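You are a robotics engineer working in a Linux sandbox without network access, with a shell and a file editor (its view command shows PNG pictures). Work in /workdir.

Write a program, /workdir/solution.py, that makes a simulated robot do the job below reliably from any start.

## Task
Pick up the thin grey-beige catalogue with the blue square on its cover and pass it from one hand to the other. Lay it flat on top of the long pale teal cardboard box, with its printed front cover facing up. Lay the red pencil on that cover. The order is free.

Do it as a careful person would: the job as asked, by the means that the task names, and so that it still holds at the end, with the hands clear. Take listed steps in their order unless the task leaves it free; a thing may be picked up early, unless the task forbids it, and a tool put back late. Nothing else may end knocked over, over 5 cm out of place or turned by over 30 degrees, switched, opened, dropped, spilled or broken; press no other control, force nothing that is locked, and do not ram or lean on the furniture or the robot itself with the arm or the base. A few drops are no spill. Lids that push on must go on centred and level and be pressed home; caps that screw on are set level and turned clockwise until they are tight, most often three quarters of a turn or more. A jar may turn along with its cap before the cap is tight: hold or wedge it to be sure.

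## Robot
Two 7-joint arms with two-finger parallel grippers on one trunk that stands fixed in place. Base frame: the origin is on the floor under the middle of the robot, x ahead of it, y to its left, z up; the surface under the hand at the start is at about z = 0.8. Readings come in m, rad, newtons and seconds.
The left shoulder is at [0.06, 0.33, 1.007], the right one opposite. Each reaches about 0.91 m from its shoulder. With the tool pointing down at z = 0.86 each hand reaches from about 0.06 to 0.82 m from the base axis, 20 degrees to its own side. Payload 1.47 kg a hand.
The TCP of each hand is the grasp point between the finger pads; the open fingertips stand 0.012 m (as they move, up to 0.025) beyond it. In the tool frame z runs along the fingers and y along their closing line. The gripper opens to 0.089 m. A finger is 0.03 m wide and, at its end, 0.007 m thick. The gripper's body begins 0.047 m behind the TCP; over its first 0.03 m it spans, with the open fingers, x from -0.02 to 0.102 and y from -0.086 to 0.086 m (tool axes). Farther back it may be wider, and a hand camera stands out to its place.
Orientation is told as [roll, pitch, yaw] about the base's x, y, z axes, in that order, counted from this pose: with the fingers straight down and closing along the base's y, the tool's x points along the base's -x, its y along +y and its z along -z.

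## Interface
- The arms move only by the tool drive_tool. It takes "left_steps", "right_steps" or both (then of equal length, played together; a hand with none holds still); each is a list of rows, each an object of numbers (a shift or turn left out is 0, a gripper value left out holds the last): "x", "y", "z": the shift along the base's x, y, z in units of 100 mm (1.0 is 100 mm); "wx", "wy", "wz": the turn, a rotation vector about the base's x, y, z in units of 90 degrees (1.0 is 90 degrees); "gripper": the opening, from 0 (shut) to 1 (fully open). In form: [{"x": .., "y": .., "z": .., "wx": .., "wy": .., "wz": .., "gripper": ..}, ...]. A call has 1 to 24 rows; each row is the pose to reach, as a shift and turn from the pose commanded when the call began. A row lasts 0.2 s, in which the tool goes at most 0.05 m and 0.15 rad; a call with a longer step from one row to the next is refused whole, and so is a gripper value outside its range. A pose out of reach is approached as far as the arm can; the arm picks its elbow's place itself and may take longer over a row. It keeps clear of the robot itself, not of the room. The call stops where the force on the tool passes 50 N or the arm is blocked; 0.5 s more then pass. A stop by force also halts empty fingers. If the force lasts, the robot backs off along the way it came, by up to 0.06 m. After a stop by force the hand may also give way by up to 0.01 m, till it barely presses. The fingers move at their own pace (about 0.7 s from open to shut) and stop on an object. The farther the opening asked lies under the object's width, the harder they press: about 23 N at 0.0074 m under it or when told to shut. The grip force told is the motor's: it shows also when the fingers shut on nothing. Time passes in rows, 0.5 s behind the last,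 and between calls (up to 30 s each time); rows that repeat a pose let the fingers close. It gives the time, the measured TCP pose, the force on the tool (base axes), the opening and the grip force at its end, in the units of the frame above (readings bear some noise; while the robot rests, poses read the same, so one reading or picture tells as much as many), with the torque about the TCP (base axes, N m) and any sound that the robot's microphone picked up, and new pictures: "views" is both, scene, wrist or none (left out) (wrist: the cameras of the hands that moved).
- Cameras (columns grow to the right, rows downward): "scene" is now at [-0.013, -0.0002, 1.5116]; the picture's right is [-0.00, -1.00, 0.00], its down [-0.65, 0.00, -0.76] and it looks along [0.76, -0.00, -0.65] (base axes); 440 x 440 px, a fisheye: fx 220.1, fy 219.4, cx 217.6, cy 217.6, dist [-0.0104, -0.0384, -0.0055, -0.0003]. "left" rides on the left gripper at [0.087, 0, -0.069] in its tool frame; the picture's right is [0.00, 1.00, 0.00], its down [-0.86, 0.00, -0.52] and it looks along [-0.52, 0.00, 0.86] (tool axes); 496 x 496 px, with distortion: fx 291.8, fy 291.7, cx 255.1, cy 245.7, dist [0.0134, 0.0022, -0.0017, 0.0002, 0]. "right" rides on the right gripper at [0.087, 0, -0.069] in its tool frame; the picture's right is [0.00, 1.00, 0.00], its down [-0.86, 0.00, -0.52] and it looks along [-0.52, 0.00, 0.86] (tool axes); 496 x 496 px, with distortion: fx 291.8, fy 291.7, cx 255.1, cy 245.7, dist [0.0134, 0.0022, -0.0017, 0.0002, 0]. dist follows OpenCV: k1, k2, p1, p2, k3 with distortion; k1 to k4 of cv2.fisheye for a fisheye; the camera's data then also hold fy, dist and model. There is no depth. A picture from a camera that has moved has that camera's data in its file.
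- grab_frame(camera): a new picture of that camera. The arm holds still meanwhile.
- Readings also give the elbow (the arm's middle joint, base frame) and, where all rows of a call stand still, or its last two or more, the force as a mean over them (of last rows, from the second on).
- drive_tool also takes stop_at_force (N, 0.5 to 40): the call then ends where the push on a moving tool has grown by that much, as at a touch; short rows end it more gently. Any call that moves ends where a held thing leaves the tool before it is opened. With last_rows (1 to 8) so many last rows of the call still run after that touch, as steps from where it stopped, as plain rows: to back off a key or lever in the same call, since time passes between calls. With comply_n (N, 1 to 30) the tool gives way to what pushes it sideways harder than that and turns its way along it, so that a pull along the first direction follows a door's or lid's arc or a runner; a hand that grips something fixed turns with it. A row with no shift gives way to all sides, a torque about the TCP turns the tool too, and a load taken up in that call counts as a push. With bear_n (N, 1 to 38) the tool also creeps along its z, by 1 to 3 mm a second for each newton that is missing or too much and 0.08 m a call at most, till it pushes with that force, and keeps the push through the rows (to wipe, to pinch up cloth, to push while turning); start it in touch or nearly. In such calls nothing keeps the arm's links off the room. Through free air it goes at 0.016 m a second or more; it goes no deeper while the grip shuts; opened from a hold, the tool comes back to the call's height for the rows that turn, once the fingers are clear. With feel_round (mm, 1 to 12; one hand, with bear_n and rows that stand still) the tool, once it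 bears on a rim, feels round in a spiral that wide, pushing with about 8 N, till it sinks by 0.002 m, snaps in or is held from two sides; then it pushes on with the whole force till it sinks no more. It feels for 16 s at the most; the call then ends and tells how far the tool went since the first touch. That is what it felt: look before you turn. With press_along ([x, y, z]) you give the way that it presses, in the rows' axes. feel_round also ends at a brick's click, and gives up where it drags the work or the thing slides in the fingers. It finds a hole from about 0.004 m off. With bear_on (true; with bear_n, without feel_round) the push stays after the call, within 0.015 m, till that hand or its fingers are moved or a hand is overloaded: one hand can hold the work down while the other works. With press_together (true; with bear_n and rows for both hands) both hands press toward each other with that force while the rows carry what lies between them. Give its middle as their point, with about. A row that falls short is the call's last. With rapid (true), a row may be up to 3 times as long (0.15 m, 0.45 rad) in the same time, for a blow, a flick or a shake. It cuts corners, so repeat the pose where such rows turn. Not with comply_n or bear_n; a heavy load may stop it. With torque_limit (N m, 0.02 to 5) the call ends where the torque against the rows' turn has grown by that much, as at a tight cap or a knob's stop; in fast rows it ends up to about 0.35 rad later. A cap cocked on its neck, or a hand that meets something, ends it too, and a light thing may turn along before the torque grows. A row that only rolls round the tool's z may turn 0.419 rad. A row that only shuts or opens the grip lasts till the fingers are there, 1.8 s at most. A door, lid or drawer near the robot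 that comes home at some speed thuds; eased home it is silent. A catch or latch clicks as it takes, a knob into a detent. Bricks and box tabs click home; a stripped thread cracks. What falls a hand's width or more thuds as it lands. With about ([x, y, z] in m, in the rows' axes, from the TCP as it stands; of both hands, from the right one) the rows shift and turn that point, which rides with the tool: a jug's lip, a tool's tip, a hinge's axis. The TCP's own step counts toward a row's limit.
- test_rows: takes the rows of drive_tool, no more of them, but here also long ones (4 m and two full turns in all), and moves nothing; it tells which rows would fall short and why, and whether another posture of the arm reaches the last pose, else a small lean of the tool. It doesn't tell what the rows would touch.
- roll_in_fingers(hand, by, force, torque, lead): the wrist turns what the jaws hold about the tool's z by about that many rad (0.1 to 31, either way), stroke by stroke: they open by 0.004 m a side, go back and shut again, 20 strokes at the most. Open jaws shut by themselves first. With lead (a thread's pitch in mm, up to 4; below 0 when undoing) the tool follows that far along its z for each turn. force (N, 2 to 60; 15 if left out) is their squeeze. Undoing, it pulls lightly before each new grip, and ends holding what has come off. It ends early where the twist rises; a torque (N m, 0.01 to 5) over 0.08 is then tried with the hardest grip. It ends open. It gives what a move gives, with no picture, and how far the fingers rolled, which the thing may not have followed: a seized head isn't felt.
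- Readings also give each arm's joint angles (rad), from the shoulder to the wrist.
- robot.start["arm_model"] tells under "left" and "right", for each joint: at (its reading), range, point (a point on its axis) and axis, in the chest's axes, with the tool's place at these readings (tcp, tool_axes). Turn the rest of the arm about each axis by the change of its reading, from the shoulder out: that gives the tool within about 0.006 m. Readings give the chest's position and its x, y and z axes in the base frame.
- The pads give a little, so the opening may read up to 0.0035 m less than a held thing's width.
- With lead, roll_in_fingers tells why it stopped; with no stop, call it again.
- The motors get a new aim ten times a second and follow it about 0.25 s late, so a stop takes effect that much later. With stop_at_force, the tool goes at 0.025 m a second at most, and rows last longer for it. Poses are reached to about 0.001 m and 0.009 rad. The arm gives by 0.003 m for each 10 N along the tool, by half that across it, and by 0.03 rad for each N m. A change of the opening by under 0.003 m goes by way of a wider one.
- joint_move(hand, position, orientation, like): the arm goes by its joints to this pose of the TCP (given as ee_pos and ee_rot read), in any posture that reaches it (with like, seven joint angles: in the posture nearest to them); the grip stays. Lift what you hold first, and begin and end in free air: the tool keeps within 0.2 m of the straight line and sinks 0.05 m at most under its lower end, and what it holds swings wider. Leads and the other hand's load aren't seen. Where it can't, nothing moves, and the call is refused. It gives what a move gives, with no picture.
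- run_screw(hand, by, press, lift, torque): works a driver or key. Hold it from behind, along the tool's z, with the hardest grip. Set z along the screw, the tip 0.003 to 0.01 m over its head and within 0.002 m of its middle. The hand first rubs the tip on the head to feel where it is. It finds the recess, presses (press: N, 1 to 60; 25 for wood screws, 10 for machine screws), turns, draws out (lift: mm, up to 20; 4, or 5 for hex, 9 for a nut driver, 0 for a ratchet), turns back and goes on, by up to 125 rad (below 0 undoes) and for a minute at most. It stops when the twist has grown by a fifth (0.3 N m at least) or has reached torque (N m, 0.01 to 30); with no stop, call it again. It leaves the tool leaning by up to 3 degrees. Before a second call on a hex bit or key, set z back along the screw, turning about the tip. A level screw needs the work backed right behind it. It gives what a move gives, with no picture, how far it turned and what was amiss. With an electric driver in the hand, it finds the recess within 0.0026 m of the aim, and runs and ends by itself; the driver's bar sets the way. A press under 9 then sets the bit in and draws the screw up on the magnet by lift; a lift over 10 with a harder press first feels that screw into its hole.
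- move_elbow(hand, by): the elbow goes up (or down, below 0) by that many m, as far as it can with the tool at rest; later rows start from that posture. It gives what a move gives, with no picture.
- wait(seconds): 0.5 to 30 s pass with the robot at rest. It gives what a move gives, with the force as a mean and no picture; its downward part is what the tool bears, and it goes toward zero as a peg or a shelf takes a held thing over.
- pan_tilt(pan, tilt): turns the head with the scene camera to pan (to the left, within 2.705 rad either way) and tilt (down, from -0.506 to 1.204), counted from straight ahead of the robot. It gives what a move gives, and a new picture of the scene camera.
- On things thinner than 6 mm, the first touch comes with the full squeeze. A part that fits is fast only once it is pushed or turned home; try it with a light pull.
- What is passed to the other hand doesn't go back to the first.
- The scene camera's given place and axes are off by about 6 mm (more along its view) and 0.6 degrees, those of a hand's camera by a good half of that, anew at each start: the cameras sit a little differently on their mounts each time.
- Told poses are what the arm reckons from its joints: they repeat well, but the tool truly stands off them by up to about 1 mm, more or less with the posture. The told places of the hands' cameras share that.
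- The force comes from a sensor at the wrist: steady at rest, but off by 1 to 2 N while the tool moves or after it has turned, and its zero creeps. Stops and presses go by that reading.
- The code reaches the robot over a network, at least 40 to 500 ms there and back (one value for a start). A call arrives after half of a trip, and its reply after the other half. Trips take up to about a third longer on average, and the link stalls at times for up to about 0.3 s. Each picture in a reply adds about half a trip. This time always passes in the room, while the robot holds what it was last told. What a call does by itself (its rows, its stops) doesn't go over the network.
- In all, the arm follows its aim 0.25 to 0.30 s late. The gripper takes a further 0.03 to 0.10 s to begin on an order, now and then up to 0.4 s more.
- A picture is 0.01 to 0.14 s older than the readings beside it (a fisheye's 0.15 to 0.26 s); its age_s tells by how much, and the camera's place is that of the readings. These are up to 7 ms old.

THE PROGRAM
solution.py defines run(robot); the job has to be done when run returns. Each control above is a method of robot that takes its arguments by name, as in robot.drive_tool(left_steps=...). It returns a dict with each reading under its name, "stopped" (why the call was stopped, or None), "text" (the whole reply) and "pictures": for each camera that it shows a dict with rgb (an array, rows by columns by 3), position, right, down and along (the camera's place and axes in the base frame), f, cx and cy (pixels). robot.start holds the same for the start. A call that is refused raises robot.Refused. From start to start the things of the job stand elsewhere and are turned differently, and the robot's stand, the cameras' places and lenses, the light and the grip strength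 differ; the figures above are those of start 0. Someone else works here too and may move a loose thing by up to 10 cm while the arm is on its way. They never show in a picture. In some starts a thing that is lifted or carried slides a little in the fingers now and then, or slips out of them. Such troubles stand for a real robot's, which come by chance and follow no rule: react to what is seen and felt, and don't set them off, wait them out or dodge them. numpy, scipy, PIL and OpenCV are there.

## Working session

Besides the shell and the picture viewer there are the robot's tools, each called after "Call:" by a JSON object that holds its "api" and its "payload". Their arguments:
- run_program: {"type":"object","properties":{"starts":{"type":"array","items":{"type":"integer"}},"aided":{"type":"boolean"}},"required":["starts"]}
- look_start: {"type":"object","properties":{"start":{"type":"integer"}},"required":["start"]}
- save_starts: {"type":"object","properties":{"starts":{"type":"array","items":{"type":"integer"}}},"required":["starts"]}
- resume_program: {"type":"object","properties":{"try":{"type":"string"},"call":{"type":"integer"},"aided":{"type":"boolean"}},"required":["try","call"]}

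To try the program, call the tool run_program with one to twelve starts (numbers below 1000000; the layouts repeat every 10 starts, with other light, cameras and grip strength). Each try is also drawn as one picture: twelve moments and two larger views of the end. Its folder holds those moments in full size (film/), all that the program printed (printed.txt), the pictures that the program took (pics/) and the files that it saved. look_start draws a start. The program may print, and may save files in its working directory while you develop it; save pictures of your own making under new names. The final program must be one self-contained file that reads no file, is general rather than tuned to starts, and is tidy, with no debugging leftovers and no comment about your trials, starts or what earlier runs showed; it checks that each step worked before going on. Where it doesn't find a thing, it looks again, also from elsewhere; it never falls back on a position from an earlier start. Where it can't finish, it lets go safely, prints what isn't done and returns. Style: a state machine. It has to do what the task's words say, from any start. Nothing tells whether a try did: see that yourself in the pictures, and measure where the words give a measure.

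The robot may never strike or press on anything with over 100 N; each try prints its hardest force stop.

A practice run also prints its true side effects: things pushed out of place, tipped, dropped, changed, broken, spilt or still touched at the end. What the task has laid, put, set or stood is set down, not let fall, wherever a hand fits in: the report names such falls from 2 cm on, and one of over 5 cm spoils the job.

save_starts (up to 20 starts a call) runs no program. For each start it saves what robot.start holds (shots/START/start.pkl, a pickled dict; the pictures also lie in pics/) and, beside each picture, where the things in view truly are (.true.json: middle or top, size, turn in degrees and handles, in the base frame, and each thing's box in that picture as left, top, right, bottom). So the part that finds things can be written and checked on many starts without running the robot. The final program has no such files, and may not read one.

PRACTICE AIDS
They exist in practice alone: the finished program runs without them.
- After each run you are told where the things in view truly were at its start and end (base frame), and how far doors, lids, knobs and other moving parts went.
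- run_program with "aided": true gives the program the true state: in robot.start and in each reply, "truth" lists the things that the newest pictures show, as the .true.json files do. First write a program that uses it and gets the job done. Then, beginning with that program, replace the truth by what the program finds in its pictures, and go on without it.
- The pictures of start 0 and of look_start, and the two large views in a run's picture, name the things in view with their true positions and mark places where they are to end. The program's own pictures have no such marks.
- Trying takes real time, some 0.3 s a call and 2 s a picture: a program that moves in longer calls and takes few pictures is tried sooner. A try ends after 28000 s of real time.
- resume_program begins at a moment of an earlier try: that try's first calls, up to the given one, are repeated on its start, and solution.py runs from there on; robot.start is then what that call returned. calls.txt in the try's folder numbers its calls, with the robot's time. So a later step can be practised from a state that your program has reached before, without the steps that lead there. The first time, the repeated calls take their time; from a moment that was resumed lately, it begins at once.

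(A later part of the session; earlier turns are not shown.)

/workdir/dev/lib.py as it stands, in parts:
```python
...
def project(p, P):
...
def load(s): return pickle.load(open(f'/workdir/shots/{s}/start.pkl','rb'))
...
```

Call:
{"api": "run_program", "payload": {"starts": [2,11,18,10,14,15,16,17,19,23], "aided": true}}

```text
start 2: the program ran to its end; ended at 172 s after 95 calls; force stops 0; side effects: none; picture: runs/016_start2/film.png
truly, at the start (base frame, m): spares catalogue middle [0.322, -0.074, 0.805], turned 179.0 degrees; buttonhole kit box lid middle [0.32, 0.22, 0.834], turned -90.0 degrees; pencil middle [0.401, -0.226, 0.804], turned -26.0 degrees; leather tab middle [0.56, 0.215, 0.801], turned -83.0 degrees; leather strap middle [0.575, 0.275, 0.801], turned -95.0 degrees; heavy thread spool middle [0.67, 0.175, 0.822], turned -90.0 degrees; leather panel middle [0.57, -0.25, 0.801], turned -87.0 degrees; leather strap middle [0.58, 0.335, 0.801], turned -86.0 degrees; empty bobbin middle [0.71, 0.258, 0.809], turned -90.0 degrees; leather wax tin middle [0.56, -0.4, 0.811], turned -90.0 degrees; empty bobbin middle [0.71, 0.29, 0.809], turned -90.0 degrees; bobbin tray middle [0.71, 0.29, 0.806], turned -94.0 degrees; nail brush middle [0.72, -0.23, 0.817], turned -85.0 degrees; dip dish middle [0.72, -0.37, 0.815], turned -90.0 degrees
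truly, at the end (base frame, m): spares catalogue middle [0.319, 0.214, 0.868], turned -90.0 degrees; buttonhole kit box lid middle [0.32, 0.22, 0.834], turned -90.0 degrees; pencil middle [0.39, -0.181, 0.804], turned -33.0 degrees; leather panel middle [0.57, -0.25, 0.801], turned -87.0 degrees; leather tab middle [0.56, 0.215, 0.801], turned -83.0 degrees; leather strap middle [0.58, 0.335, 0.801], turned -86.0 degrees; leather strap middle [0.575, 0.275, 0.801], turned -95.0 degrees; heavy thread spool middle [0.67, 0.175, 0.822], turned -90.0 degrees; nail brush middle [0.72, -0.23, 0.817], turned -85.0 degrees; leather wax tin middle [0.56, -0.4, 0.811], turned -90.0 degrees
truly, parts that move: knee lever turns from 0 (shut) to 12 (open) degrees: -0 at the start, -0 to -0 on the way, -0 at the end
lay_pencil: the right hand was stopped: stopped in row 8 (right hand): the held thing left the tool; the commanded pose is now the measured one cpu 2

start 11: the program ran to its end; ended at 193 s after 108 calls; force stops 0; side effects: none; picture: runs/016_start11/film.png
truly, at the start (base frame, m): spares catalogue middle [0.346, -0.175, 0.805], turned 86.0 degrees; buttonhole kit box lid middle [0.37, 0.17, 0.834], turned -90.0 degrees; pencil middle [0.465, -0.448, 0.804], turned -92.0 degrees; leather wax tin middle [0.61, -0.45, 0.811], turned -90.0 degrees; leather tab middle [0.61, 0.165, 0.801], turned -83.0 degrees; leather panel middle [0.62, -0.3, 0.801], turned -87.0 degrees; sponge middle [0.62, -0.58, 0.816]; heavy thread spool middle [0.72, 0.125, 0.822], turned -90.0 degrees; leather strap middle [0.625, 0.225, 0.801], turned -95.0 degrees; leather strap middle [0.63, 0.285, 0.801], turned -86.0 degrees; dip dish middle [0.77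, -0.42, 0.815], turned -90.0 degrees; nail brush middle [0.77, -0.28, 0.817], turned -85.0 degrees; bobbin tray middle [0.76, 0.24, 0.806], turned -94.0 degrees
truly, at the end (base frame, m): spares catalogue middle [0.369, 0.164, 0.868], turned 90.0 degrees; buttonhole kit box lid middle [0.37, 0.17, 0.834], turned -90.0 degrees; pencil middle [0.369, 0.164, 0.878], turned -90.0 degrees; leather wax tin middle [0.61, -0.45, 0.811], turned -90.0 degrees; leather strap middle [0.63, 0.285, 0.801], turned -86.0 degrees; leather panel middle [0.62, -0.3, 0.801], turned -87.0 degrees; sponge middle [0.62, -0.58, 0.816]; leather strap middle [0.625, 0.225, 0.801], turned -95.0 degrees
truly, parts that move: knee lever turns from 0 (shut) to 12 (open) degrees: -0 at the start, -0 to -0 on the way, -0 at the end
done cpu 3

start 18: the program ran to its end; ended at 238 s after 109 calls; force stops 0; side effects: pencil was let fall 4 cm into its place; picture: runs/016_start18/film.png
truly, at the start (base frame, m): spares catalogue middle [0.305, -0.092, 0.805], turned 109.0 degrees; buttonhole kit box lid middle [0.32, 0.22, 0.834], turned -90.0 degrees; pencil middle [0.364, -0.281, 0.804], turned -175.0 degrees; leather panel middle [0.57, -0.25, 0.801], turned -87.0 degrees; leather wax tin middle [0.56, -0.4, 0.811], turned -90.0 degrees; nail brush middle [0.72, -0.23, 0.817], turned -85.0 degrees; dip dish middle [0.72, -0.37, 0.815], turned -90.0 degrees; leather tab middle [0.56, 0.215, 0.801], turned -83.0 degrees; sponge middle [0.57, -0.53, 0.816]; heavy thread spool middle [0.67, 0.175, 0.822], turned -90.0 degrees; leather strap middle [0.575, 0.275, 0.801], turned -95.0 degrees; sewing machine oil bottle middle [0.85, -0.37, 0.856], turned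 -90.0 degrees; leather strap middle [0.58, 0.335, 0.801], turned -86.0 degrees; art brush middle [0.79, -0.51, 0.805], turned -10.0 degrees; bobbin tray middle [0.71, 0.29, 0.806], turned -94.0 degrees; full bobbin middle [0.71, 0.322, 0.809], turned -90.0 degrees
truly, at the end (base frame, m): spares catalogue middle [0.321, 0.221, 0.868], turned 90.0 degrees; buttonhole kit box lid middle [0.32, 0.22, 0.834], turned -90.0 degrees; pencil middle [0.364, -0.281, 0.804], turned -175.0 degrees; leather panel middle [0.57, -0.25, 0.801], turned -87.0 degrees; leather wax tin middle [0.56, -0.4, 0.811], turned -90.0 degrees; sponge middle [0.57, -0.53, 0.816]; leather strap middle [0.58, 0.335, 0.801], turned -86.0 degrees; nail brush middle [0.72, -0.23, 0.817], turned -85.0 degrees; leather strap middle [0.575, 0.275, 0.801], turned -95.0 degrees; dip dish middle [0.72, -0.37, 0.815], turned -90.0 degrees; leather tab middle [0.56, 0.215, 0.801], turned -83.0 degrees
truly, parts that move: knee lever turns from 0 (shut) to 12 (open) degrees: -0 at the start, -0 to -0 on the way, -0 at the end
lay_pencil: the right hand was stopped: stopped in row 1 (right hand): the held thing left the tool; the commanded pose is now the measured one cpu 3

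start 10: the program ran to its end; ended at 180 s after 107 calls; force stops 0; side effects: none; picture: runs/016_start10/film.png
truly, at the start (base frame, m): spares catalogue middle [0.367, -0.104, 0.805], turned 165.0 degrees; buttonhole kit box lid middle [0.37, 0.22, 0.834], turned -90.0 degrees; pencil middle [0.457, -0.324, 0.804], turned -69.0 degrees; leather wax tin middle [0.61, -0.4, 0.811], turned -90.0 degrees; leather panel middle [0.62, -0.25, 0.801], turned -87.0 degrees; sponge middle [0.62, -0.53, 0.816]; leather tab middle [0.61, 0.215, 0.801], turned -83.0 degrees; nail brush middle [0.77, -0.23, 0.817], turned -85.0 degrees; dip dish middle [0.77, -0.37, 0.815], turned -90.0 degrees; leather strap middle [0.625, 0.275, 0.801], turned -95.0 degrees; heavy thread spool middle [0.72, 0.175, 0.822], turned -90.0 degrees
truly, at the end (base frame, m): spares catalogue middle [0.371, 0.214, 0.868], turned -90.0 degrees; buttonhole kit box lid middle [0.37, 0.22, 0.834], turned -90.0 degrees; pencil middle [0.371, 0.213, 0.878], turned -90.0 degrees; leather wax tin middle [0.61, -0.4, 0.811], turned -90.0 degrees; leather strap middle [0.63, 0.335, 0.801], turned -86.0 degrees; sponge middle [0.62, -0.53, 0.816]; leather strap middle [0.625, 0.275, 0.801], turned -95.0 degrees; leather tab middle [0.61, 0.215, 0.801], turned -83.0 degrees; leather panel middle [0.62, -0.25, 0.801], turned -87.0 degrees
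truly, parts that move: knee lever turns from 0 (shut) to 12 (open) degrees: -0 at the start, -0 to -0 on the way, -0 at the end
done cpu 2

start 14: the program ran to its end; ended at 164 s after 96 calls; force stops 0; side effects: none; picture: runs/016_start14/film.png
truly, at the start (base frame, m): spares catalogue middle [0.317, -0.095, 0.805], turned 23.0 degrees; buttonhole kit box lid middle [0.32, 0.22, 0.834], turned -90.0 degrees; pencil middle [0.419, -0.388, 0.804], turned 64.0 degrees; leather tab middle [0.56, 0.215, 0.801], turned -83.0 degrees; heavy thread spool middle [0.67, 0.175, 0.822], turned -90.0 degrees; leather strap middle [0.575, 0.275, 0.801], turned -95.0 degrees; leather panel middle [0.57, -0.25, 0.801], turned -87.0 degrees; leather strap middle [0.58, 0.335, 0.801], turned -86.0 degrees; leather wax tin middle [0.56, -0.4, 0.811], turned -90.0 degrees; empty bobbin middle [0.71, 0.258, 0.809], turned -90.0 degrees; bobbin tray middle [0.71, 0.29, 0.806], turned -94.0 degrees; nail brush middle [0.72, -0.23, 0.817], turned -85.0 degrees; sponge middle [0.57, -0.53, 0.816]; dip dish middle [0.72, -0.37, 0.815], turned -90.0 degrees
truly, at the end (base frame, m): spares catalogue middle [0.32, 0.214, 0.868], turned 89.0 degrees; buttonhole kit box lid middle [0.32, 0.22, 0.834], turned -90.0 degrees; pencil middle [0.32, 0.214, 0.878], turned 89.0 degrees; leather wax tin middle [0.56, -0.4, 0.811], turned -90.0 degrees; leather strap middle [0.58, 0.335, 0.801], turned -86.0 degrees; sponge middle [0.57, -0.53, 0.816]; leather strap middle [0.575, 0.275, 0.801], turned -95.0 degrees; leather tab middle [0.56, 0.215, 0.801], turned -83.0 degrees; leather panel middle [0.57, -0.25, 0.801], turned -87.0 degrees
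truly, parts that move: knee lever turns from 0 (shut) to 12 (open) degrees: -0 at the start, -0 to -0 on the way, -0 at the end
done cpu 2

start 15: the program ran to its end; ended at 173 s after 93 calls; force stops 0; side effects: none; picture: runs/016_start15/film.png
truly, at the start (base frame, m): spares catalogue middle [0.313, -0.024, 0.805], turned 169.0 degrees; buttonhole kit box lid middle [0.32, 0.22, 0.834], turned -90.0 degrees; pencil middle [0.308, -0.273, 0.804], turned 51.0 degrees; leather tab middle [0.56, 0.215, 0.801], turned -83.0 degrees; leather strap middle [0.575, 0.275, 0.801], turned -95.0 degrees; heavy thread spool middle [0.67, 0.175, 0.822], turned -90.0 degrees; leather strap middle [0.58, 0.335, 0.801], turned -86.0 degrees; leather panel middle [0.57, -0.25, 0.801], turned -87.0 degrees; empty bobbin middle [0.71, 0.258, 0.809], turned -90.0 degrees; empty bobbin middle [0.71, 0.29, 0.809], turned -90.0 degrees; leather wax tin middle [0.56, -0.4, 0.811], turned -90.0 degrees; bobbin tray middle [0.71, 0.29, 0.806], turned -94.0 degrees; nail brush middle [0.72, -0.23, 0.817], turned -85.0 degrees; dip dish middle [0.72, -0.37, 0.815], turned -90.0 degrees
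truly, at the end (base frame, m): spares catalogue middle [0.319, 0.214, 0.868], turned -90.0 degrees; buttonhole kit box lid middle [0.32, 0.22, 0.834], turned -90.0 degrees; pencil middle [0.319, 0.214, 0.878], turned 90.0 degrees; leather wax tin middle [0.56, -0.4, 0.811], turned -90.0 degrees; leather strap middle [0.58, 0.335, 0.801], turned -86.0 degrees; sponge middle [0.57, -0.53, 0.816]; leather strap middle [0.575, 0.275, 0.801], turned -95.0 degrees; leather tab middle [0.56, 0.215, 0.801], turned -83.0 degrees; leather panel middle [0.57, -0.25, 0.801], turned -87.0 degrees
truly, parts that move: knee lever turns from 0 (shut) to 12 (open) degrees: -0 at the start, -0 to -0 on the way, -0 at the end
done cpu 2

start 16: the program ran to its end; ended at 262 s after 154 calls; force stops 0; side effects: none; picture: runs/016_start16/film.png
truly, at the start (base frame, m): spares catalogue middle [0.304, -0.055, 0.805], turned 0.0 degrees; buttonhole kit box lid middle [0.32, 0.22, 0.834], turned -90.0 degrees; pencil middle [0.307, -0.246, 0.804], turned -51.0 degrees; leather panel middle [0.57, -0.25, 0.801], turned -87.0 degrees; leather wax tin middle [0.56, -0.4, 0.811], turned -90.0 degrees; leather tab middle [0.56, 0.215, 0.801], turned -83.0 degrees; nail brush middle [0.72, -0.23, 0.817], turned -85.0 degrees; leather strap middle [0.575, 0.275, 0.801], turned -95.0 degrees; heavy thread spool middle [0.67, 0.175, 0.822], turned -90.0 degrees; sponge middle [0.57, -0.53, 0.816]; dip dish middle [0.72, -0.37, 0.815], turned -90.0 degrees; leather strap middle [0.58, 0.335, 0.801], turned -86.0 degrees
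truly, at the end (base frame, m): spares catalogue middle [0.318, 0.213, 0.868], turned 90.0 degrees; buttonhole kit box lid middle [0.32, 0.22, 0.834], turned -90.0 degrees; pencil middle [0.318, 0.213, 0.878], turned -90.0 degrees; leather wax tin middle [0.56, -0.4, 0.811], turned -90.0 degrees; leather strap middle [0.58, 0.335, 0.801], turned -86.0 degrees; sponge middle [0.57, -0.53, 0.816]; leather strap middle [0.575, 0.275, 0.801], turned -95.0 degrees; leather tab middle [0.56, 0.215, 0.801], turned -83.0 degrees; leather panel middle [0.57, -0.25, 0.801], turned -87.0 degrees; full bobbin middle [0.71, 0.322, 0.809], turned -90.0 degrees
truly, parts that move: knee lever turns from 0 (shut) to 12 (open) degrees: -0 at the start, -0 to -0 on the way, -0 at the end
done cpu 3

start 17: the program ran to its end; ended at 184 s after 93 calls; force stops 0; side effects: none; picture: runs/016_start17/film.png
truly, at the start (base frame, m): spares catalogue middle [0.262, -0.162, 0.805], turned -173.0 degrees; buttonhole kit box lid middle [0.27, 0.22, 0.834], turned -90.0 degrees; pencil middle [0.428, -0.074, 0.804], turned -66.0 degrees; leather tab middle [0.51, 0.215, 0.801], turned -83.0 degrees; leather strap middle [0.525, 0.275, 0.801], turned -95.0 degrees; heavy thread spool middle [0.62, 0.175, 0.822], turned -90.0 degrees; leather panel middle [0.52, -0.25, 0.801], turned -87.0 degrees; leather strap middle [0.53, 0.335, 0.801], turned -86.0 degrees; empty bobbin middle [0.66, 0.258, 0.809], turned -90.0 degrees; empty bobbin middle [0.66, 0.29, 0.809], turned -90.0 degrees; bobbin tray middle [0.66, 0.29, 0.806], turned -94.0 degrees; nail brush middle [0.67, -0.23, 0.817], turned -85.0 degrees; leather wax tin middle [0.51, -0.4, 0.811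], turned -90.0 degrees; full bobbin middle [0.66, 0.322, 0.809], turned -90.0 degrees; dip dish middle [0.67, -0.37, 0.815], turned -90.0 degrees; sewing machine cord middle [0.767, 0.352, 0.812]
truly, at the end (base frame, m): spares catalogue middle [0.27, 0.221, 0.868], turned -90.0 degrees; buttonhole kit box lid middle [0.27, 0.22, 0.834], turned -90.0 degrees; pencil middle [0.272, 0.222, 0.878], turned -90.0 degrees; leather wax tin middle [0.51, -0.4, 0.811], turned -90.0 degrees; sponge middle [0.52, -0.53, 0.816]; leather strap middle [0.53, 0.335, 0.801], turned -86.0 degrees; leather strap middle [0.525, 0.275, 0.801], turned -95.0 degrees; leather panel middle [0.52, -0.25, 0.801], turned -87.0 degrees; leather tab middle [0.51, 0.215, 0.801], turned -83.0 degrees; full bobbin middle [0.66, 0.322, 0.809], turned -90.0 degrees; empty bobbin middle [0.66, 0.29, 0.809], turned -90.0 degrees; bobbin tray middle [0.66, 0.29, 0.806], turned -94.0 degrees; empty bobbin middle [0.66, 0.258, 0.809], turned -90.0 degrees; dip dish middle [0.67, -0.37, 0.815], turned -90.0 degrees; repair ticket middle [0.684, 0.515, 0.801], its own corners [[0.632, 0.547, 0.8], [0.637, 0.477, 0.8], [0.737, 0.484, 0.8], [0.732, 0.554, 0.8]], 100% lying open; heavy thread spool middle [0.62, 0.175, 0.822], turned -90.0 degrees
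truly, parts that move: knee lever turns from 0 (shut) to 12 (open) degrees: -0 at the start, -0 to -0 on the way, -0 at the end
done cpu 1

start 19: the program ran to its end; ended at 176 s after 93 calls; force stops 0; side effects: none; picture: runs/016_start19/film.png
truly, at the start (base frame, m): spares catalogue middle [0.36, -0.054, 0.805], turned 171.0 degrees; buttonhole kit box lid middle [0.37, 0.22, 0.834], turned -90.0 degrees; pencil middle [0.33, -0.304, 0.804], turned -135.0 degrees; leather tab middle [0.61, 0.215, 0.801], turned -83.0 degrees; leather strap middle [0.625, 0.275, 0.801], turned -95.0 degrees; leather panel middle [0.62, -0.25, 0.801], turned -87.0 degrees; heavy thread spool middle [0.72, 0.175, 0.822], turned -90.0 degrees; leather strap middle [0.63, 0.335, 0.801], turned -86.0 degrees; leather wax tin middle [0.61, -0.4, 0.811], turned -90.0 degrees; empty bobbin middle [0.76, 0.258, 0.809], turned -90.0 degrees; empty bobbin middle [0.76, 0.29, 0.809], turned -90.0 degrees; bobbin tray middle [0.76, 0.29, 0.806], turned -94.0 degrees; nail brush middle [0.77, -0.23, 0.817], turned -85.0 degrees; sponge middle [0.62, -0.53, 0.816]
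truly, at the end (base frame, m): spares catalogue middle [0.37, 0.22, 0.868], turned -90.0 degrees; buttonhole kit box lid middle [0.37, 0.22, 0.834], turned -90.0 degrees; pencil middle [0.369, 0.22, 0.878], turned -90.0 degrees; leather wax tin middle [0.61, -0.4, 0.811], turned -90.0 degrees; leather strap middle [0.63, 0.335, 0.801], turned -86.0 degrees; sponge middle [0.62, -0.53, 0.816]; leather strap middle [0.625, 0.275, 0.801], turned -95.0 degrees; leather tab middle [0.61, 0.215, 0.801], turned -83.0 degrees; leather panel middle [0.62, -0.25, 0.801], turned -87.0 degrees
truly, parts that move: knee lever turns from 0 (shut) to 12 (open) degrees: -0 at the start, -0 to -0 on the way, -0 at the end
done cpu 2

start 23: the program ran to its end; ended at 226 s after 118 calls; force stops 0; side effects: none; picture: runs/016_start23/film.png
truly, at the start (base frame, m): spares catalogue middle [0.319, -0.109, 0.805], turned -35.0 degrees; buttonhole kit box lid middle [0.32, 0.17, 0.834], turned -90.0 degrees; pencil middle [0.385, -0.441, 0.804], turned 28.0 degrees; leather wax tin middle [0.56, -0.45, 0.811], turned -90.0 degrees; sponge middle [0.57, -0.58, 0.816]; leather panel middle [0.57, -0.3, 0.801], turned -87.0 degrees; dip dish middle [0.72, -0.42, 0.815], turned -90.0 degrees; leather tab middle [0.56, 0.165, 0.801], turned -83.0 degrees; heavy thread spool middle [0.67, 0.125, 0.822], turned -90.0 degrees; nail brush middle [0.72, -0.28, 0.817], turned -85.0 degrees; leather strap middle [0.575, 0.225, 0.801], turned -95.0 degrees; art brush middle [0.79, -0.56, 0.805], turned -10.0 degrees; leather strap middle [0.58, 0.285, 0.801], turned -86.0 degrees; sewing machine oil bottle middle [0.85, -0.42, 0.856], turned -90.0 degrees
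truly, at the end (base frame, m): spares catalogue middle [0.32, 0.164, 0.868], turned 90.0 degrees; buttonhole kit box lid middle [0.32, 0.17, 0.834], turned -90.0 degrees; pencil middle [0.322, 0.166, 0.878], turned -90.0 degrees; leather wax tin middle [0.56, -0.45, 0.811], turned -90.0 degrees; leather strap middle [0.58, 0.285, 0.801], turned -86.0 degrees; leather panel middle [0.57, -0.3, 0.801], turned -87.0 degrees; sponge middle [0.57, -0.58, 0.816]; leather strap middle [0.575, 0.225, 0.801], turned -95.0 degrees; leather tab middle [0.56, 0.165, 0.801], turned -83.0 degrees
truly, parts that move: knee lever turns from 0 (shut) to 12 (open) degrees: -0 at the start, -0 to -0 on the way, -0 at the end
done cpu 2
```

```bash
cd /workdir; cat > dev/ev.sh <<'EOF'
# ev.sh RUN from to : compact log
sed -n "${2:-1},${3:-999}p" $(ls -d /workdir/runs/$1* | head -1)/log.txt | grep -v ' PIC ' | sed 's/ q\[[^]]*\]//; s/, / /g; s/^ *//' | cut -c1-${4:-170}
EOF
for s in 2 18; do echo == $s; bash dev/ev.sh 016_start$s | tail -9; done; echo == 16;  bash dev/ev.sh 016_start16 | grep -v ' survey ' | grep 'TRUE\|STOP\|TEST\|TEXT\|LOW' | head -40; echo == 23;  bash dev/ev.sh 016_start23 | grep 'TRUE\|STOP\|TEST\|TEXT\|LOW'; grep -c 'LOW\|TEXT' runs/016*/log.txt
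```

```text
== 2
#91 t168 pick_pencil R p[0.402 -0.226 0.827] r[0.0 0.0 -0.45] F[0.0 -0.4 0.4] T[0.09 0.0 -0.01] w0.0072 g28 
#91 TRUE pencil [0.401 -0.225 0.804] -26 t6
#92 t168 pick_pencil R p[0.402 -0.226 0.827] r[0.0 0.0 -0.45] F[-0.3 -0.6 0.3] T[0.12 -0.03 -0.01] w0.0072 g28 
#93 t170 lay_pencil R p[0.402 -0.226 0.94] r[-0.01 0.0 -0.45] F[-0.3 0.0 -0.7] T[0.0 -0.05 0.0] w0.0072 g27 
#93 TRUE pencil [0.401 -0.226 0.917] -26 t5
#95 t172 lay_pencil R p[0.369 -0.055 0.939] r[-0.01 0.0 -0.88] F[-1.0 1.1 1.1] T[-0.13 -0.1 0.0] w0.0000 g22 STOP in row 8 (right hand): the held thing left the tool; the
#95 TEXT heard: thud
#95 TRUE pencil [0.39 -0.181 0.804] -33 t54
lay_pencil: the right hand was stopped: stopped in row 8 (right hand): the held thing left the tool; the commanded pose is now the measured one
== 18
#102 t228 pick_pencil R p[0.365 -0.28 0.856] r[-0.01 0.01 0.08] F[0.0 -0.6 0.3] T[0.06 -0.01 -0.01] w0.0403 g0 
#103 t230 pick_pencil R p[0.364 -0.28 0.827] r[-0.01 0.01 0.08] F[0.2 0.2 -0.1] T[-0.03 0.02 0.0] w0.0403 g0 
#105 t233 pick_pencil R p[0.364 -0.28 0.827] r[-0.01 0.01 0.09] F[0.4 0.6 0.1] T[-0.08 0.07 0.0] w0.0072 g28 
#105 TRUE pencil [0.364 -0.28 0.804] -175 t2
#106 t234 pick_pencil R p[0.364 -0.28 0.827] r[-0.01 0.01 0.09] F[0.4 0.5 0.4] T[-0.08 0.07 0.01] w0.0072 g28 
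#107 t236 lay_pencil R p[0.364 -0.28 0.941] r[-0.01 0.0 0.09] F[-0.1 0.3 -0.4] T[-0.02 -0.02 0.0] w0.0000 g21 
#107 TRUE pencil [0.364 -0.281 0.804] -175 t18
#109 t238 lay_pencil R p[0.364 -0.279 0.94] r[-0.01 0.01 0.09] F[0.2 0.6 0.0] T[-0.05 0.02 -0.01] w0.0000 g20 STOP in row 1 (right hand): the held thing left the tool; th
lay_pencil: the right hand was stopped: stopped in row 1 (right hand): the held thing left the tool; the commanded pose is now the measured one
== 16
#0 TRUE catalogue [0.304 -0.055 0.805] 0 t0 box lid [0.32 0.22 0.834] -90 t0 pencil [0.307 -0.246 0.804] -51 t0
#15 TRUE catalogue [0.311 -0.052 0.806] 0 t0
#16 TRUE catalogue [0.379 -0.026 0.805] 0 t0
#28 t52 slide R p[0.379 -0.026 0.836] r[0.0 0.0 0.0] F[-0.2 -0.4 1.1] T[-0.03 -0.03 -0.01] w0.0000 g17 STOP in row 8 (right hand): the force on the tool changed by as muc
#29 TRUE catalogue [0.306 -0.057 0.805] -4 t0
#35 pick TEST right hand would fall short: row 3 (row 3: the arm would meet the robot's body; short by 0.045 m and 0.0 rad; another posture of the arm reaches the l
#36 pick TEST right hand would fall short: row 3 (row 3: the arm would meet the robot's body; short by 0.042 m and 0.0 rad; another posture of the arm reaches the l
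#37 pick TEST right hand would fall short: row 3 (row 3: the arm would meet the robot's body; short by 0.045 m and 0.0 rad; another posture of the arm reaches the l
#38 pick TEST right hand would fall short: row 2 3 (row 2: the arm would meet the robot's body; short by 0.008 m and 0.0 rad; another posture of the arm reaches th
#39 pick TEST right hand would fall short: row 3 (row 3: the arm would meet the robot's body; short by 0.045 m and 0.0 rad; another posture of the arm reaches the l
#40 pick TEST right hand would fall short: row 3 (row 3: the arm would meet the robot's body; short by 0.046 m and 0.0 rad; another posture of the arm reaches the l
#41 pick TEST right hand would fall short: row 3 (row 3: the arm would meet the robot's body; short by 0.044 m and 0.0 rad; another posture of the arm reaches the l
#42 pick TEST right hand would fall short: row 2 3 (row 2: the arm would meet the robot's body; short by 0.011 m and 0.0 rad; another posture of the arm reaches th
#43 pick TEST right hand would fall short: row 2 3 (row 2: the arm would meet the robot's body; short by 0.011 m and 0.0 rad; another posture of the arm reaches th
#44 pick TEST right hand would fall short: row 3 (row 3: the arm would meet the robot's body; short by 0.041 m and 0.0 rad; another posture of the arm reaches the l
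#45 pick TEST right hand would fall short: row 3 (row 3: the arm would meet the robot's body; short by 0.045 m and 0.0 rad; another posture of the arm reaches the l
#46 pick TEST right hand would fall short: row 3 (row 3: the arm would meet the robot's body; short by 0.043 m and 0.0 rad; another posture of the arm reaches the l
#47 pick TEST right hand would fall short: row 3 (row 3: the arm would meet the robot's body; short by 0.045 m and 0.0 rad; another posture of the arm reaches the l
#48 pick TEST right hand would fall short: row 3 (row 3: the arm would meet the robot's body; short by 0.047 m and 0.0 rad; another posture of the arm reaches the l
#49 pick TEST right hand would fall short: row 3 (row 3: the arm would meet the robot's body; short by 0.046 m and 0.0 rad; another posture of the arm reaches the l
#50 pick TEST right hand would fall short: row 3 (row 3: the arm would meet the robot's body; short by 0.043 m and 0.0 rad; another posture of the arm reaches the l
#51 pick TEST right hand would fall short: row 3 (row 3: the arm would meet the robot's body; short by 0.043 m and 0.0 rad; another posture of the arm reaches the l
#52 pick TEST right hand would fall short: row 3 (row 3: the arm would meet the robot's body; short by 0.044 m and 0.0 rad; another posture of the arm reaches the l
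#53 pick TEST right hand would fall short: row 3 (row 3: the arm would meet the robot's body; short by 0.045 m and 0.0 rad; another posture of the arm reaches the l
#54 pick TEST right hand would fall short: row 3 (row 3: the arm would meet the robot's body; short by 0.047 m and 0.0 rad; another posture of the arm reaches the l
#55 pick TEST right hand would fall short: row 3 (row 3: the arm would meet the robot's body; short by 0.042 m and 0.0 rad; another posture of the arm reaches the l
#56 pick TEST right hand would fall short: row 3 (row 3: the arm would meet the robot's body; short by 0.044 m and 0.0 rad; another posture of the arm reaches the l
#57 pick TEST right hand would fall short: row 1 2 3 4 (row 1: the arm would meet the robot's body; short by 0.096 m and 0.436 rad; no clear posture reaches the 
#58 pick TEST right hand would fall short: row 1 2 3 4 (row 1: the arm would meet the robot's body; short by 0.106 m and 0.349 rad; no clear posture reaches the 
#59 pick TEST right hand would fall short: row 3 (row 3: the arm would meet the robot's body; short by 0.039 m and 0.0 rad; another posture of the arm reaches the l
#66 t93 slide R p[0.306 -0.056 0.836] r[-0.01 0.0 -0.0] F[0.2 -0.1 0.5] T[0.0 0.01 0.0] w0.0000 g17 STOP in row 8 (right hand): the force on the tool changed by as much a
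#67 TRUE catalogue [0.301 -0.059 0.805] -4 t0
#76 TEXT right hand out of reach approached as far as the arm can: row 5 (row 5: the arm would meet the robot's body; short by 0.007 m and 0.0 rad)
#81 TRUE catalogue [0.301 -0.059 0.808] -4 t1
#84 TRUE catalogue [0.301 -0.059 0.847] -4 t1
#85 TRUE catalogue [0.301 -0.06 0.954] -4 t1
#87 TRUE catalogue [0.32 0.221 0.954] 48 t1
#101 TRUE catalogue [0.321 0.221 0.951] 48 t1
#107 TRUE catalogue [0.32 0.276 0.951] 90 t1
#108 TRUE catalogue [0.319 0.276 0.897] 90 t1
== 23
#0 TRUE catalogue [0.319 -0.109 0.805] -35 t0 box lid [0.32 0.17 0.834] -90 t0 pencil [0.385 -0.441 0.804] 28 t0
#16 TRUE catalogue [0.327 -0.113 0.806] -35 t0
#17 TRUE catalogue [0.373 -0.134 0.805] -34 t0
#29 t58 slide R p[0.373 -0.134 0.835] r[-0.0 0.01 -0.0] F[-0.6 -0.1 0.8] T[-0.01 -0.05 -0.01] w0.0000 g22 STOP in row 8 (right hand): the force on the tool changed by as 
#30 TRUE catalogue [0.301 -0.18 0.805] -43 t0
#43 TRUE catalogue [0.302 -0.18 0.808] -43 t1
#46 TRUE catalogue [0.301 -0.18 0.849] -43 t1
#47 TRUE catalogue [0.301 -0.18 0.955] -43 t0
#49 TRUE catalogue [0.321 0.171 0.957] 14 t0
#50 TRUE catalogue [0.321 0.17 0.955] 14 t0
#63 TRUE catalogue [0.321 0.17 0.953] 14 t1
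#70 TRUE catalogue [0.322 0.228 0.953] 90 t1
#71 TRUE catalogue [0.321 0.228 0.897] 90 t1
#75 TRUE catalogue [0.32 0.228 0.882] 90 t1
#76 t154 lay L p[0.327 0.336 0.868] r[1.58 0.0 -2.62] F[0.3 0.2 0.7] T[0.01 0.0 -0.06] w0.0108 g28 STOP in row 11 (left hand): the force on the tool changed by as much as
#76 TRUE catalogue [0.321 0.228 0.868] 90 t0
#88 TRUE catalogue [0.32 0.164 0.868] 90 t0
#102 TRUE pencil [0.385 -0.441 0.804] 28 t7
#104 TRUE pencil [0.385 -0.441 0.917] 28 t8
#106 TRUE pencil [0.32 0.166 0.916] -90 t8
#109 TRUE pencil [0.321 0.165 0.889] -90 t8
#110 t211 lay_pencil R p[0.322 0.165 0.901] r[0.0 0.0 -1.57] F[-0.2 0.0 0.7] T[0.01 -0.02 0.0] w0.0068 g28 STOP in row 8 (right hand): the force on the tool changed by as
#110 TRUE pencil [0.321 0.166 0.878] -90 t8
#111 TRUE pencil [0.322 0.166 0.878] -90 t0
runs/016_start10/log.txt:0
runs/016_start11/log.txt:0
runs/016_start14/log.txt:1
runs/016_start15/log.txt:1
runs/016_start16/log.txt:1
runs/016_start17/log.txt:0
runs/016_start18/log.txt:0
runs/016_start19/log.txt:0
runs/016_start2/log.txt:1
runs/016_start23/log.txt:0
```

```bash
cd /workdir/dev; cat > data.py <<'EOF'
import glob,pickle,numpy as np,cv2
def pics(pattern):
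    out=[]
    for d in sorted(glob.glob('/workdir/runs/'+pattern)):
        try: r=pickle.load(open(d+'/recs.pkl','rb'))
        except Exception: continue
        for p in r['pics']:
            p['run']=d.split('/')[-1]; p['calls']=[(c[0],c[2]) for c in r['calls'] if c[1]==p.get('uid')]
            for k in ['position','right','down','along','dist']: p[k]=np.array(p[k])
            out.append(p)
    return out
def rgb(p):
    if 'rgb' not in p: p['rgb']=cv2.imdecode(np.frombuffer(p['png'],np.uint8),1)
    return p['rgb']
def sheet(ims,cols,name='m.png',labels=None):
    ims=[np.ascontiguousarray(i).copy() for i in ims]
    if labels:
        for i,l in zip(ims,labels): cv2.putText(i,l,(3,13),0,0.42,(0,0,0),3); cv2.putText(i,l,(3,13),0,0.42,(255,255,0),1)
    while len(ims)%cols: ims.append(0*ims[0])
    cv2.imwrite('/workdir/pics/'+name,np.vstack([np.hstack(ims[i:i+cols]) for i in range(0,len(ims),cols)])[...,::-1])
EOF
python -c "
from data import *; from lib import top
P=pics('016_*')
print([(p['uid'],p['cam'],p['where'],[c[0] for c in p['calls']]) for p in P if p['run'].endswith('t10')])
S=[p for p in P if p['where']=='survey' and p['cam']=='scene']
for p in S: rgb(p)
sheet([top(p,0.81,(0.05,0.7),(-0.6,0.5),0.0022,False) for p in S[:9]],3,labels=[p['run'] for p in S])
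"
```

```text
[(0, 'scene', '', []), (1, 'right', '', []), (2, 'left', '', []), (3, 'scene', 'survey', ['box']), (4, 'left', 'survey', ['box', 'table']), (5, 'scene', 'locate', ['catalogue']), (6, 'scene', 'locate', ['pencil']), (7, 'left', 'pick', ['catalogue', 'table']), (8, 'left', 'pick', ['catalogue']), (9, 'left', 'pick', ['catalogue']), (10, 'left', 'hand_over', ['catalogue']), (11, 'scene', 'hand_over', []), (12, 'scene', 'hand_over', []), (13, 'left', 'hand_over', []), (14, 'right', 'lay', ['catalogue', 'box']), (15, 'right', 'lay', []), (16, 'left', 'centre', ['catalogue', 'box']), (17, 'left', 'centre', ['catalogue', 'box']), (18, 'scene', 'pick_pencil', ['pencil']), (19, 'right', 'pick_pencil', ['pencil']), (20, 'right', 'pick_pencil', ['pencil']), (21, 'right', 'pick_pencil', ['pencil']), (22, 'scene', 'pick_pencil', ['pencil']), (23, 'right', 'pick_pencil', ['pencil']), (24, 'right', 'pick_pencil', ['pencil']), (25, 'right', 'pick_pencil', ['pencil']), (26, 'right', 'lay_pencil', []), (27, 'right', 'lay_pencil', []), (28, 'left', 'inspect', ['catalogue', 'box', 'pencil']), (29, 'scene', 'inspect', [])]
```

View /workdir/pics/m.png

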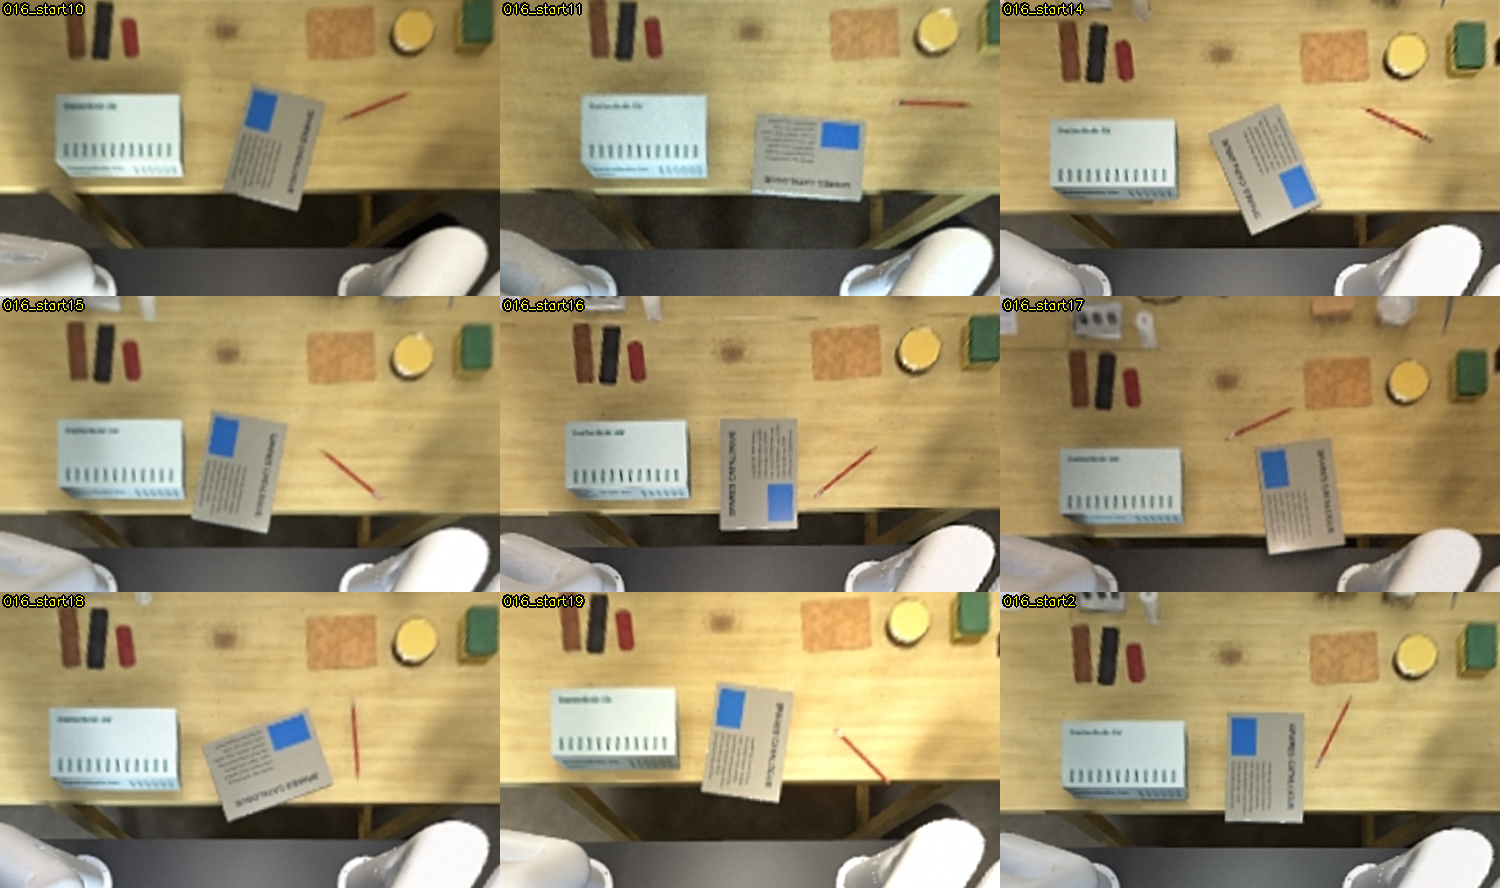

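```bash
cd /workdir/dev; cat >> data.py <<'EOF'
from lib import project
def objview(p,t,ext=(0.17,0.135),res=0.00125,z=None):
    a=np.radians(t['yaw']); u=np.array([np.cos(a),np.sin(a)]); v=np.array([-u[1],u[0]])
    X,Y=np.meshgrid(np.arange(-ext[0],ext[0],res),np.arange(ext[1],-ext[1],-res))
    Q=np.array(t['centre'][:2])+X[...,None]*u+Y[...,None]*v
    z=t['centre'][2]+t['size'][2]/2 if z is None else z
    U=project(p,np.dstack([Q,np.full_like(X,z)])).astype(np.float32)
    return cv2.remap(rgb(p),U[...,0],U[...,1],cv2.INTER_CUBIC)
EOF
python -c "
from data import *
P=pics('016_*'); ims=[];L=[]
for r in ['10','11','16','17','19']:
    Q=[p for p in P if p['run'].endswith('start'+r) and 'catalogue' in [c[0] for c in p['calls']] and p['cam']!='scene']
    for w,i in (('pick',-1),('hand_over',0),('lay',0),('centre',0),('centre',-1)):
        p=[q for q in Q if q['where']==w][i]; ims.append(objview(p,p['truth']['catalogue'])); L.append(r+' '+w)
sheet(ims,5,labels=L)
"
```

```text
(no output)
```

View /workdir/pics/m.png

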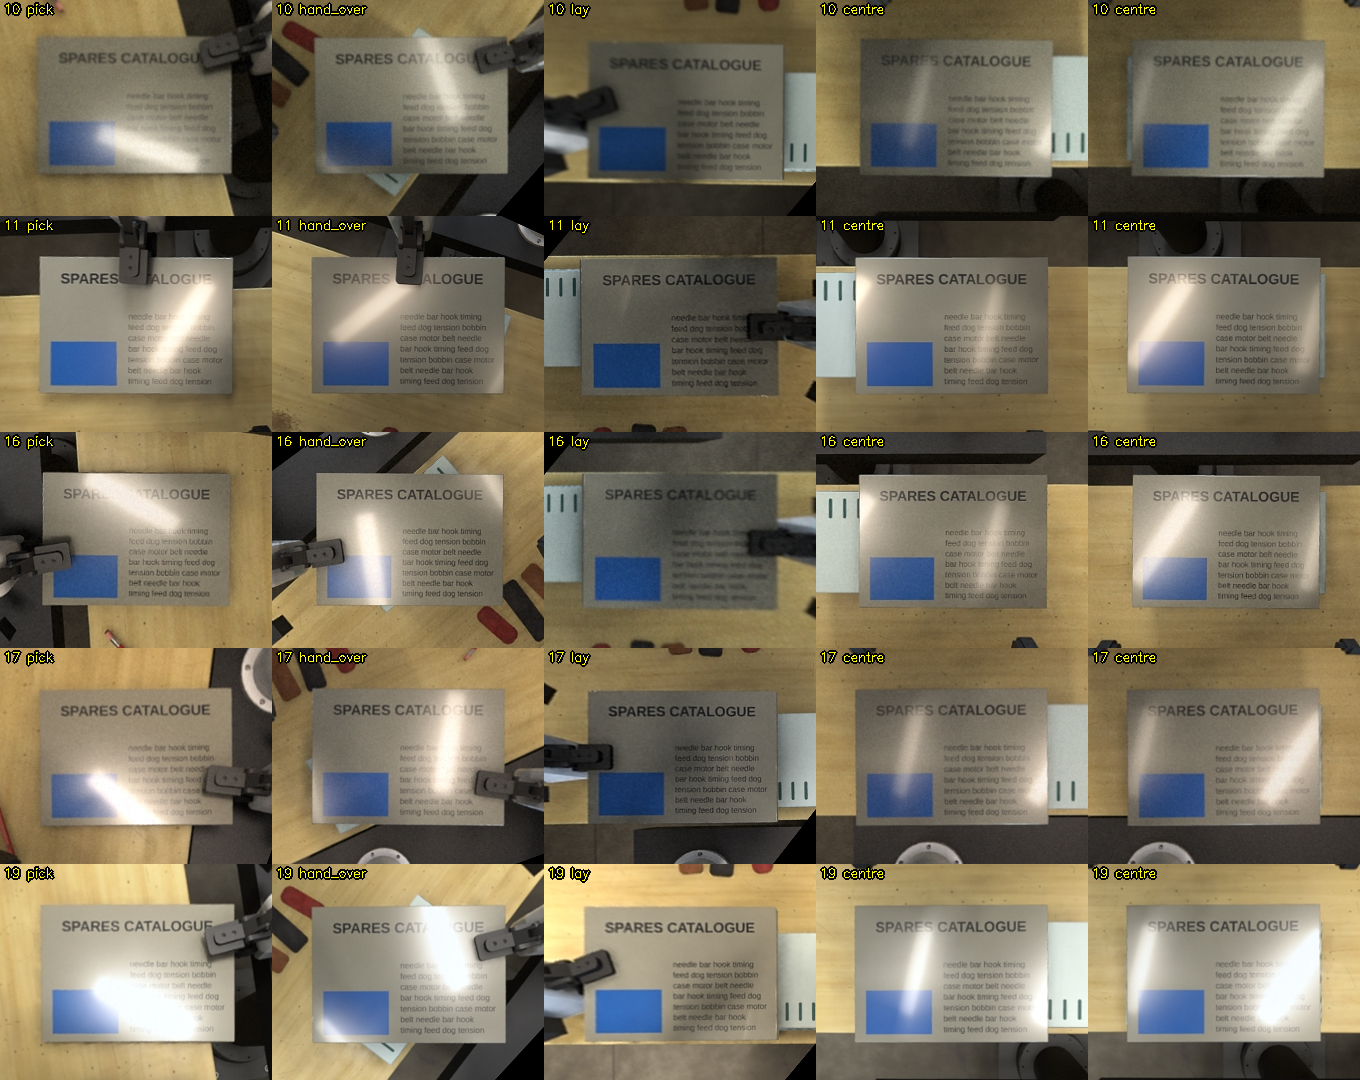

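```bash
cd /workdir/dev; cat > stat.py <<'EOF'
from data import *
np.set_printoptions(precision=2,suppress=True,linewidth=200)
P=pics('016_*')
def samp(p,t,x,y,z=None):
    a=np.radians(t['yaw']); u=np.array([np.cos(a),np.sin(a)]); v=np.array([-u[1],u[0]])
    X,Y=np.meshgrid(np.linspace(*x,15),np.linspace(*y,15))
    Q=np.array(t['centre'][:2])+X[...,None]*u+Y[...,None]*v
    z=t['centre'][2]+t['size'][2]/2 if z is None else z
    U=project(p,np.dstack([Q,np.full_like(X,z)])).astype(np.float32)
    return np.median(cv2.remap(rgb(p),U[...,0],U[...,1],cv2.INTER_LINEAR).reshape(-1,3),0)
def f(c): 
    c=c+8.; return '%3d %5.2f %5.2f |'%(c[1]-8,np.log(c[0]/c[1]),np.log(c[2]/c[1]))
for cam,where in (('scene','survey'),('left','survey'),('left','pick'),('right','lay')):
  print(cam,where,' wood | box | cover | blue')
  seen=set()
  for p in P:
    if p['cam']==cam and p['where']==where and p['run'] not in seen:
        seen.add(p['run']); T=p['truth']; b=T['box lid']; c=T['catalogue']
        print(p['run'][9:].ljust(3),f(samp(p,b,(-0.05,0.15),(0.11,0.15),0.8)),f(samp(p,b,(0.08,0.11),(-0.02,0.02))),f(samp(p,c,(-0.1,0.1),(0.01,0.04))),f(samp(p,c,(-0.095,-0.04),(-0.065,-0.03))))
EOF
mv stat.py st.py; python st.py; python -c "
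from data import *
P=pics('016_*'); ims=[];L=[]
for r in ['10','11','16','19']:
    Q=[p for p in P if p['run'].endswith('start'+r)]
    A=[p for p in Q if p['where']=='pick_pencil' and p['cam']=='right'][-3:]+[p for p in Q if p['where']=='lay_pencil'][:1]+[p for p in Q if p['where']=='inspect'][:1]
    for p in A: ims.append(cv2.resize(rgb(p),(300,300),interpolation=cv2.INTER_AREA)); L.append(r+' '+p['where'])
sheet(ims,5,labels=L)
"
```

```text
scene survey  wood | box | cover | blue
10  170  0.09 -0.39 | 234 -0.06 -0.04 | 146  0.04 -0.17 |  88 -0.71  0.50 |
11  168  0.04 -0.30 | 229 -0.11  0.00 | 175 -0.02 -0.09 | 115 -0.75  0.52 |
14  179  0.09 -0.37 | 232 -0.03 -0.03 | 174  0.04 -0.12 | 132 -0.45  0.41 |
15  148  0.09 -0.36 | 233 -0.07 -0.02 | 156  0.02 -0.10 |  96 -0.67  0.53 |
16  134  0.13 -0.38 | 223 -0.04 -0.03 | 145  0.05 -0.11 | 131 -0.30  0.34 |
17  119  0.17 -0.43 | 195 -0.02 -0.05 | 141  0.10 -0.17 |  89 -0.55  0.46 |
18  194  0.08 -0.32 | 246 -0.05  0.00 | 177  0.03 -0.09 | 117 -0.64  0.46 |
19  208  0.10 -0.40 | 255 -0.02 -0.05 | 200  0.06 -0.17 | 125 -0.66  0.44 |
2   143  0.11 -0.38 | 218 -0.07 -0.01 | 159  0.01 -0.11 |  99 -0.74  0.52 |
23  121  0.10 -0.33 | 244 -0.08  0.00 | 170  0.00 -0.07 | 137 -0.56  0.48 |
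left survey  wood | box | cover | blue
10   94  0.13 -0.41 | 197 -0.07 -0.06 |   0  0.00  0.00 |  72 -0.69  0.49 |
11  111  0.13 -0.37 | 204 -0.06 -0.02 |   0  0.00  0.00 |   0  0.00  0.00 |
14  133  0.14 -0.41 | 204 -0.03 -0.05 | 143  0.06 -0.14 |   0  0.00  0.00 |
15  111  0.13 -0.37 | 191 -0.07 -0.04 | 120  0.04 -0.13 |  81 -0.41  0.46 |
16  115  0.16 -0.41 | 197 -0.03 -0.06 | 123  0.06 -0.16 |   0  0.00  0.00 |
17  131  0.16 -0.39 | 212 -0.02 -0.05 |   0  0.00  0.00 |  87 -0.66  0.50 |
18  142  0.05 -0.32 | 234 -0.10  0.03 | 115 -0.03 -0.06 |   0  0.00  0.00 |
19  160  0.13 -0.38 | 233 -0.04 -0.03 | 170  0.04 -0.13 | 113 -0.51  0.45 |
2   131  0.09 -0.35 | 199 -0.09 -0.01 | 128  0.00 -0.13 |  85 -0.60  0.50 |
23   97  0.09 -0.31 | 218 -0.11  0.03 | 154 -0.03 -0.04 | 110 -0.80  0.60 |
left pick  wood | box | cover | blue
10    0  0.00  0.00 |   0  0.00  0.00 | 110  0.04 -0.17 |  96 -0.16  0.28 |
11    0  0.00  0.00 |   0  0.00  0.00 | 136  0.03 -0.12 |  81 -0.56  0.53 |
14    0  0.00  0.00 |   0  0.00  0.00 | 176  0.05 -0.09 | 102 -0.54  0.47 |
15   73  0.12 -0.39 | 187 -0.06 -0.03 | 132  0.04 -0.11 | 105 -0.19  0.32 |
16   71  0.13 -0.33 | 199 -0.04 -0.05 | 174  0.06 -0.12 |  89 -0.50  0.46 |
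17    0  0.00  0.00 |   0  0.00  0.00 | 143  0.09 -0.17 | 137 -0.04  0.19 |
18    0  0.00  0.00 | 205 -0.12  0.03 | 175 -0.02 -0.04 | 109 -0.47  0.47 |
19  101  0.16 -0.41 | 214 -0.05 -0.05 | 192  0.04 -0.11 | 157 -0.16  0.26 |
2    81  0.12 -0.41 | 192 -0.09 -0.01 | 152  0.01 -0.08 | 134 -0.21  0.28 |
23   60  0.10 -0.35 | 195 -0.11  0.03 | 169 -0.01  0.00 |  79 -0.50  0.54 |
right lay  wood | box | cover | blue
10   93  0.10 -0.40 | 162 -0.07 -0.04 |  81  0.02 -0.13 |  51 -0.71  0.53 |
11   79  0.10 -0.10 | 138 -0.08 -0.02 |  76  0.02 -0.11 |  55 -0.74  0.56 |
14  113  0.12 -0.31 | 141 -0.08 -0.03 |  82  0.00 -0.12 |  60 -0.69  0.54 |
15  121  0.07 -0.30 | 181 -0.08 -0.03 | 108  0.02 -0.11 |  64 -0.64  0.54 |
16  103  0.08 -0.21 | 160 -0.09 -0.01 |  81 -0.01 -0.09 |  67 -0.68  0.56 |
17  104  0.12 -0.29 | 167 -0.05 -0.02 |  87  0.03 -0.09 |  52 -0.66  0.56 |
18  138  0.08 -0.19 | 201 -0.08  0.00 | 101 -0.01 -0.08 |  83 -0.73  0.58 |
19  174  0.17 -0.38 | 202 -0.01 -0.08 | 152  0.07 -0.16 | 110 -0.61  0.50 |
2   110  0.11 -0.29 | 144 -0.09 -0.02 |  90  0.00 -0.12 |  54 -0.69  0.55 |
23   81  0.10 -0.21 | 190 -0.12  0.04 | 108 -0.02 -0.04 |  74 -0.80  0.63 |
```

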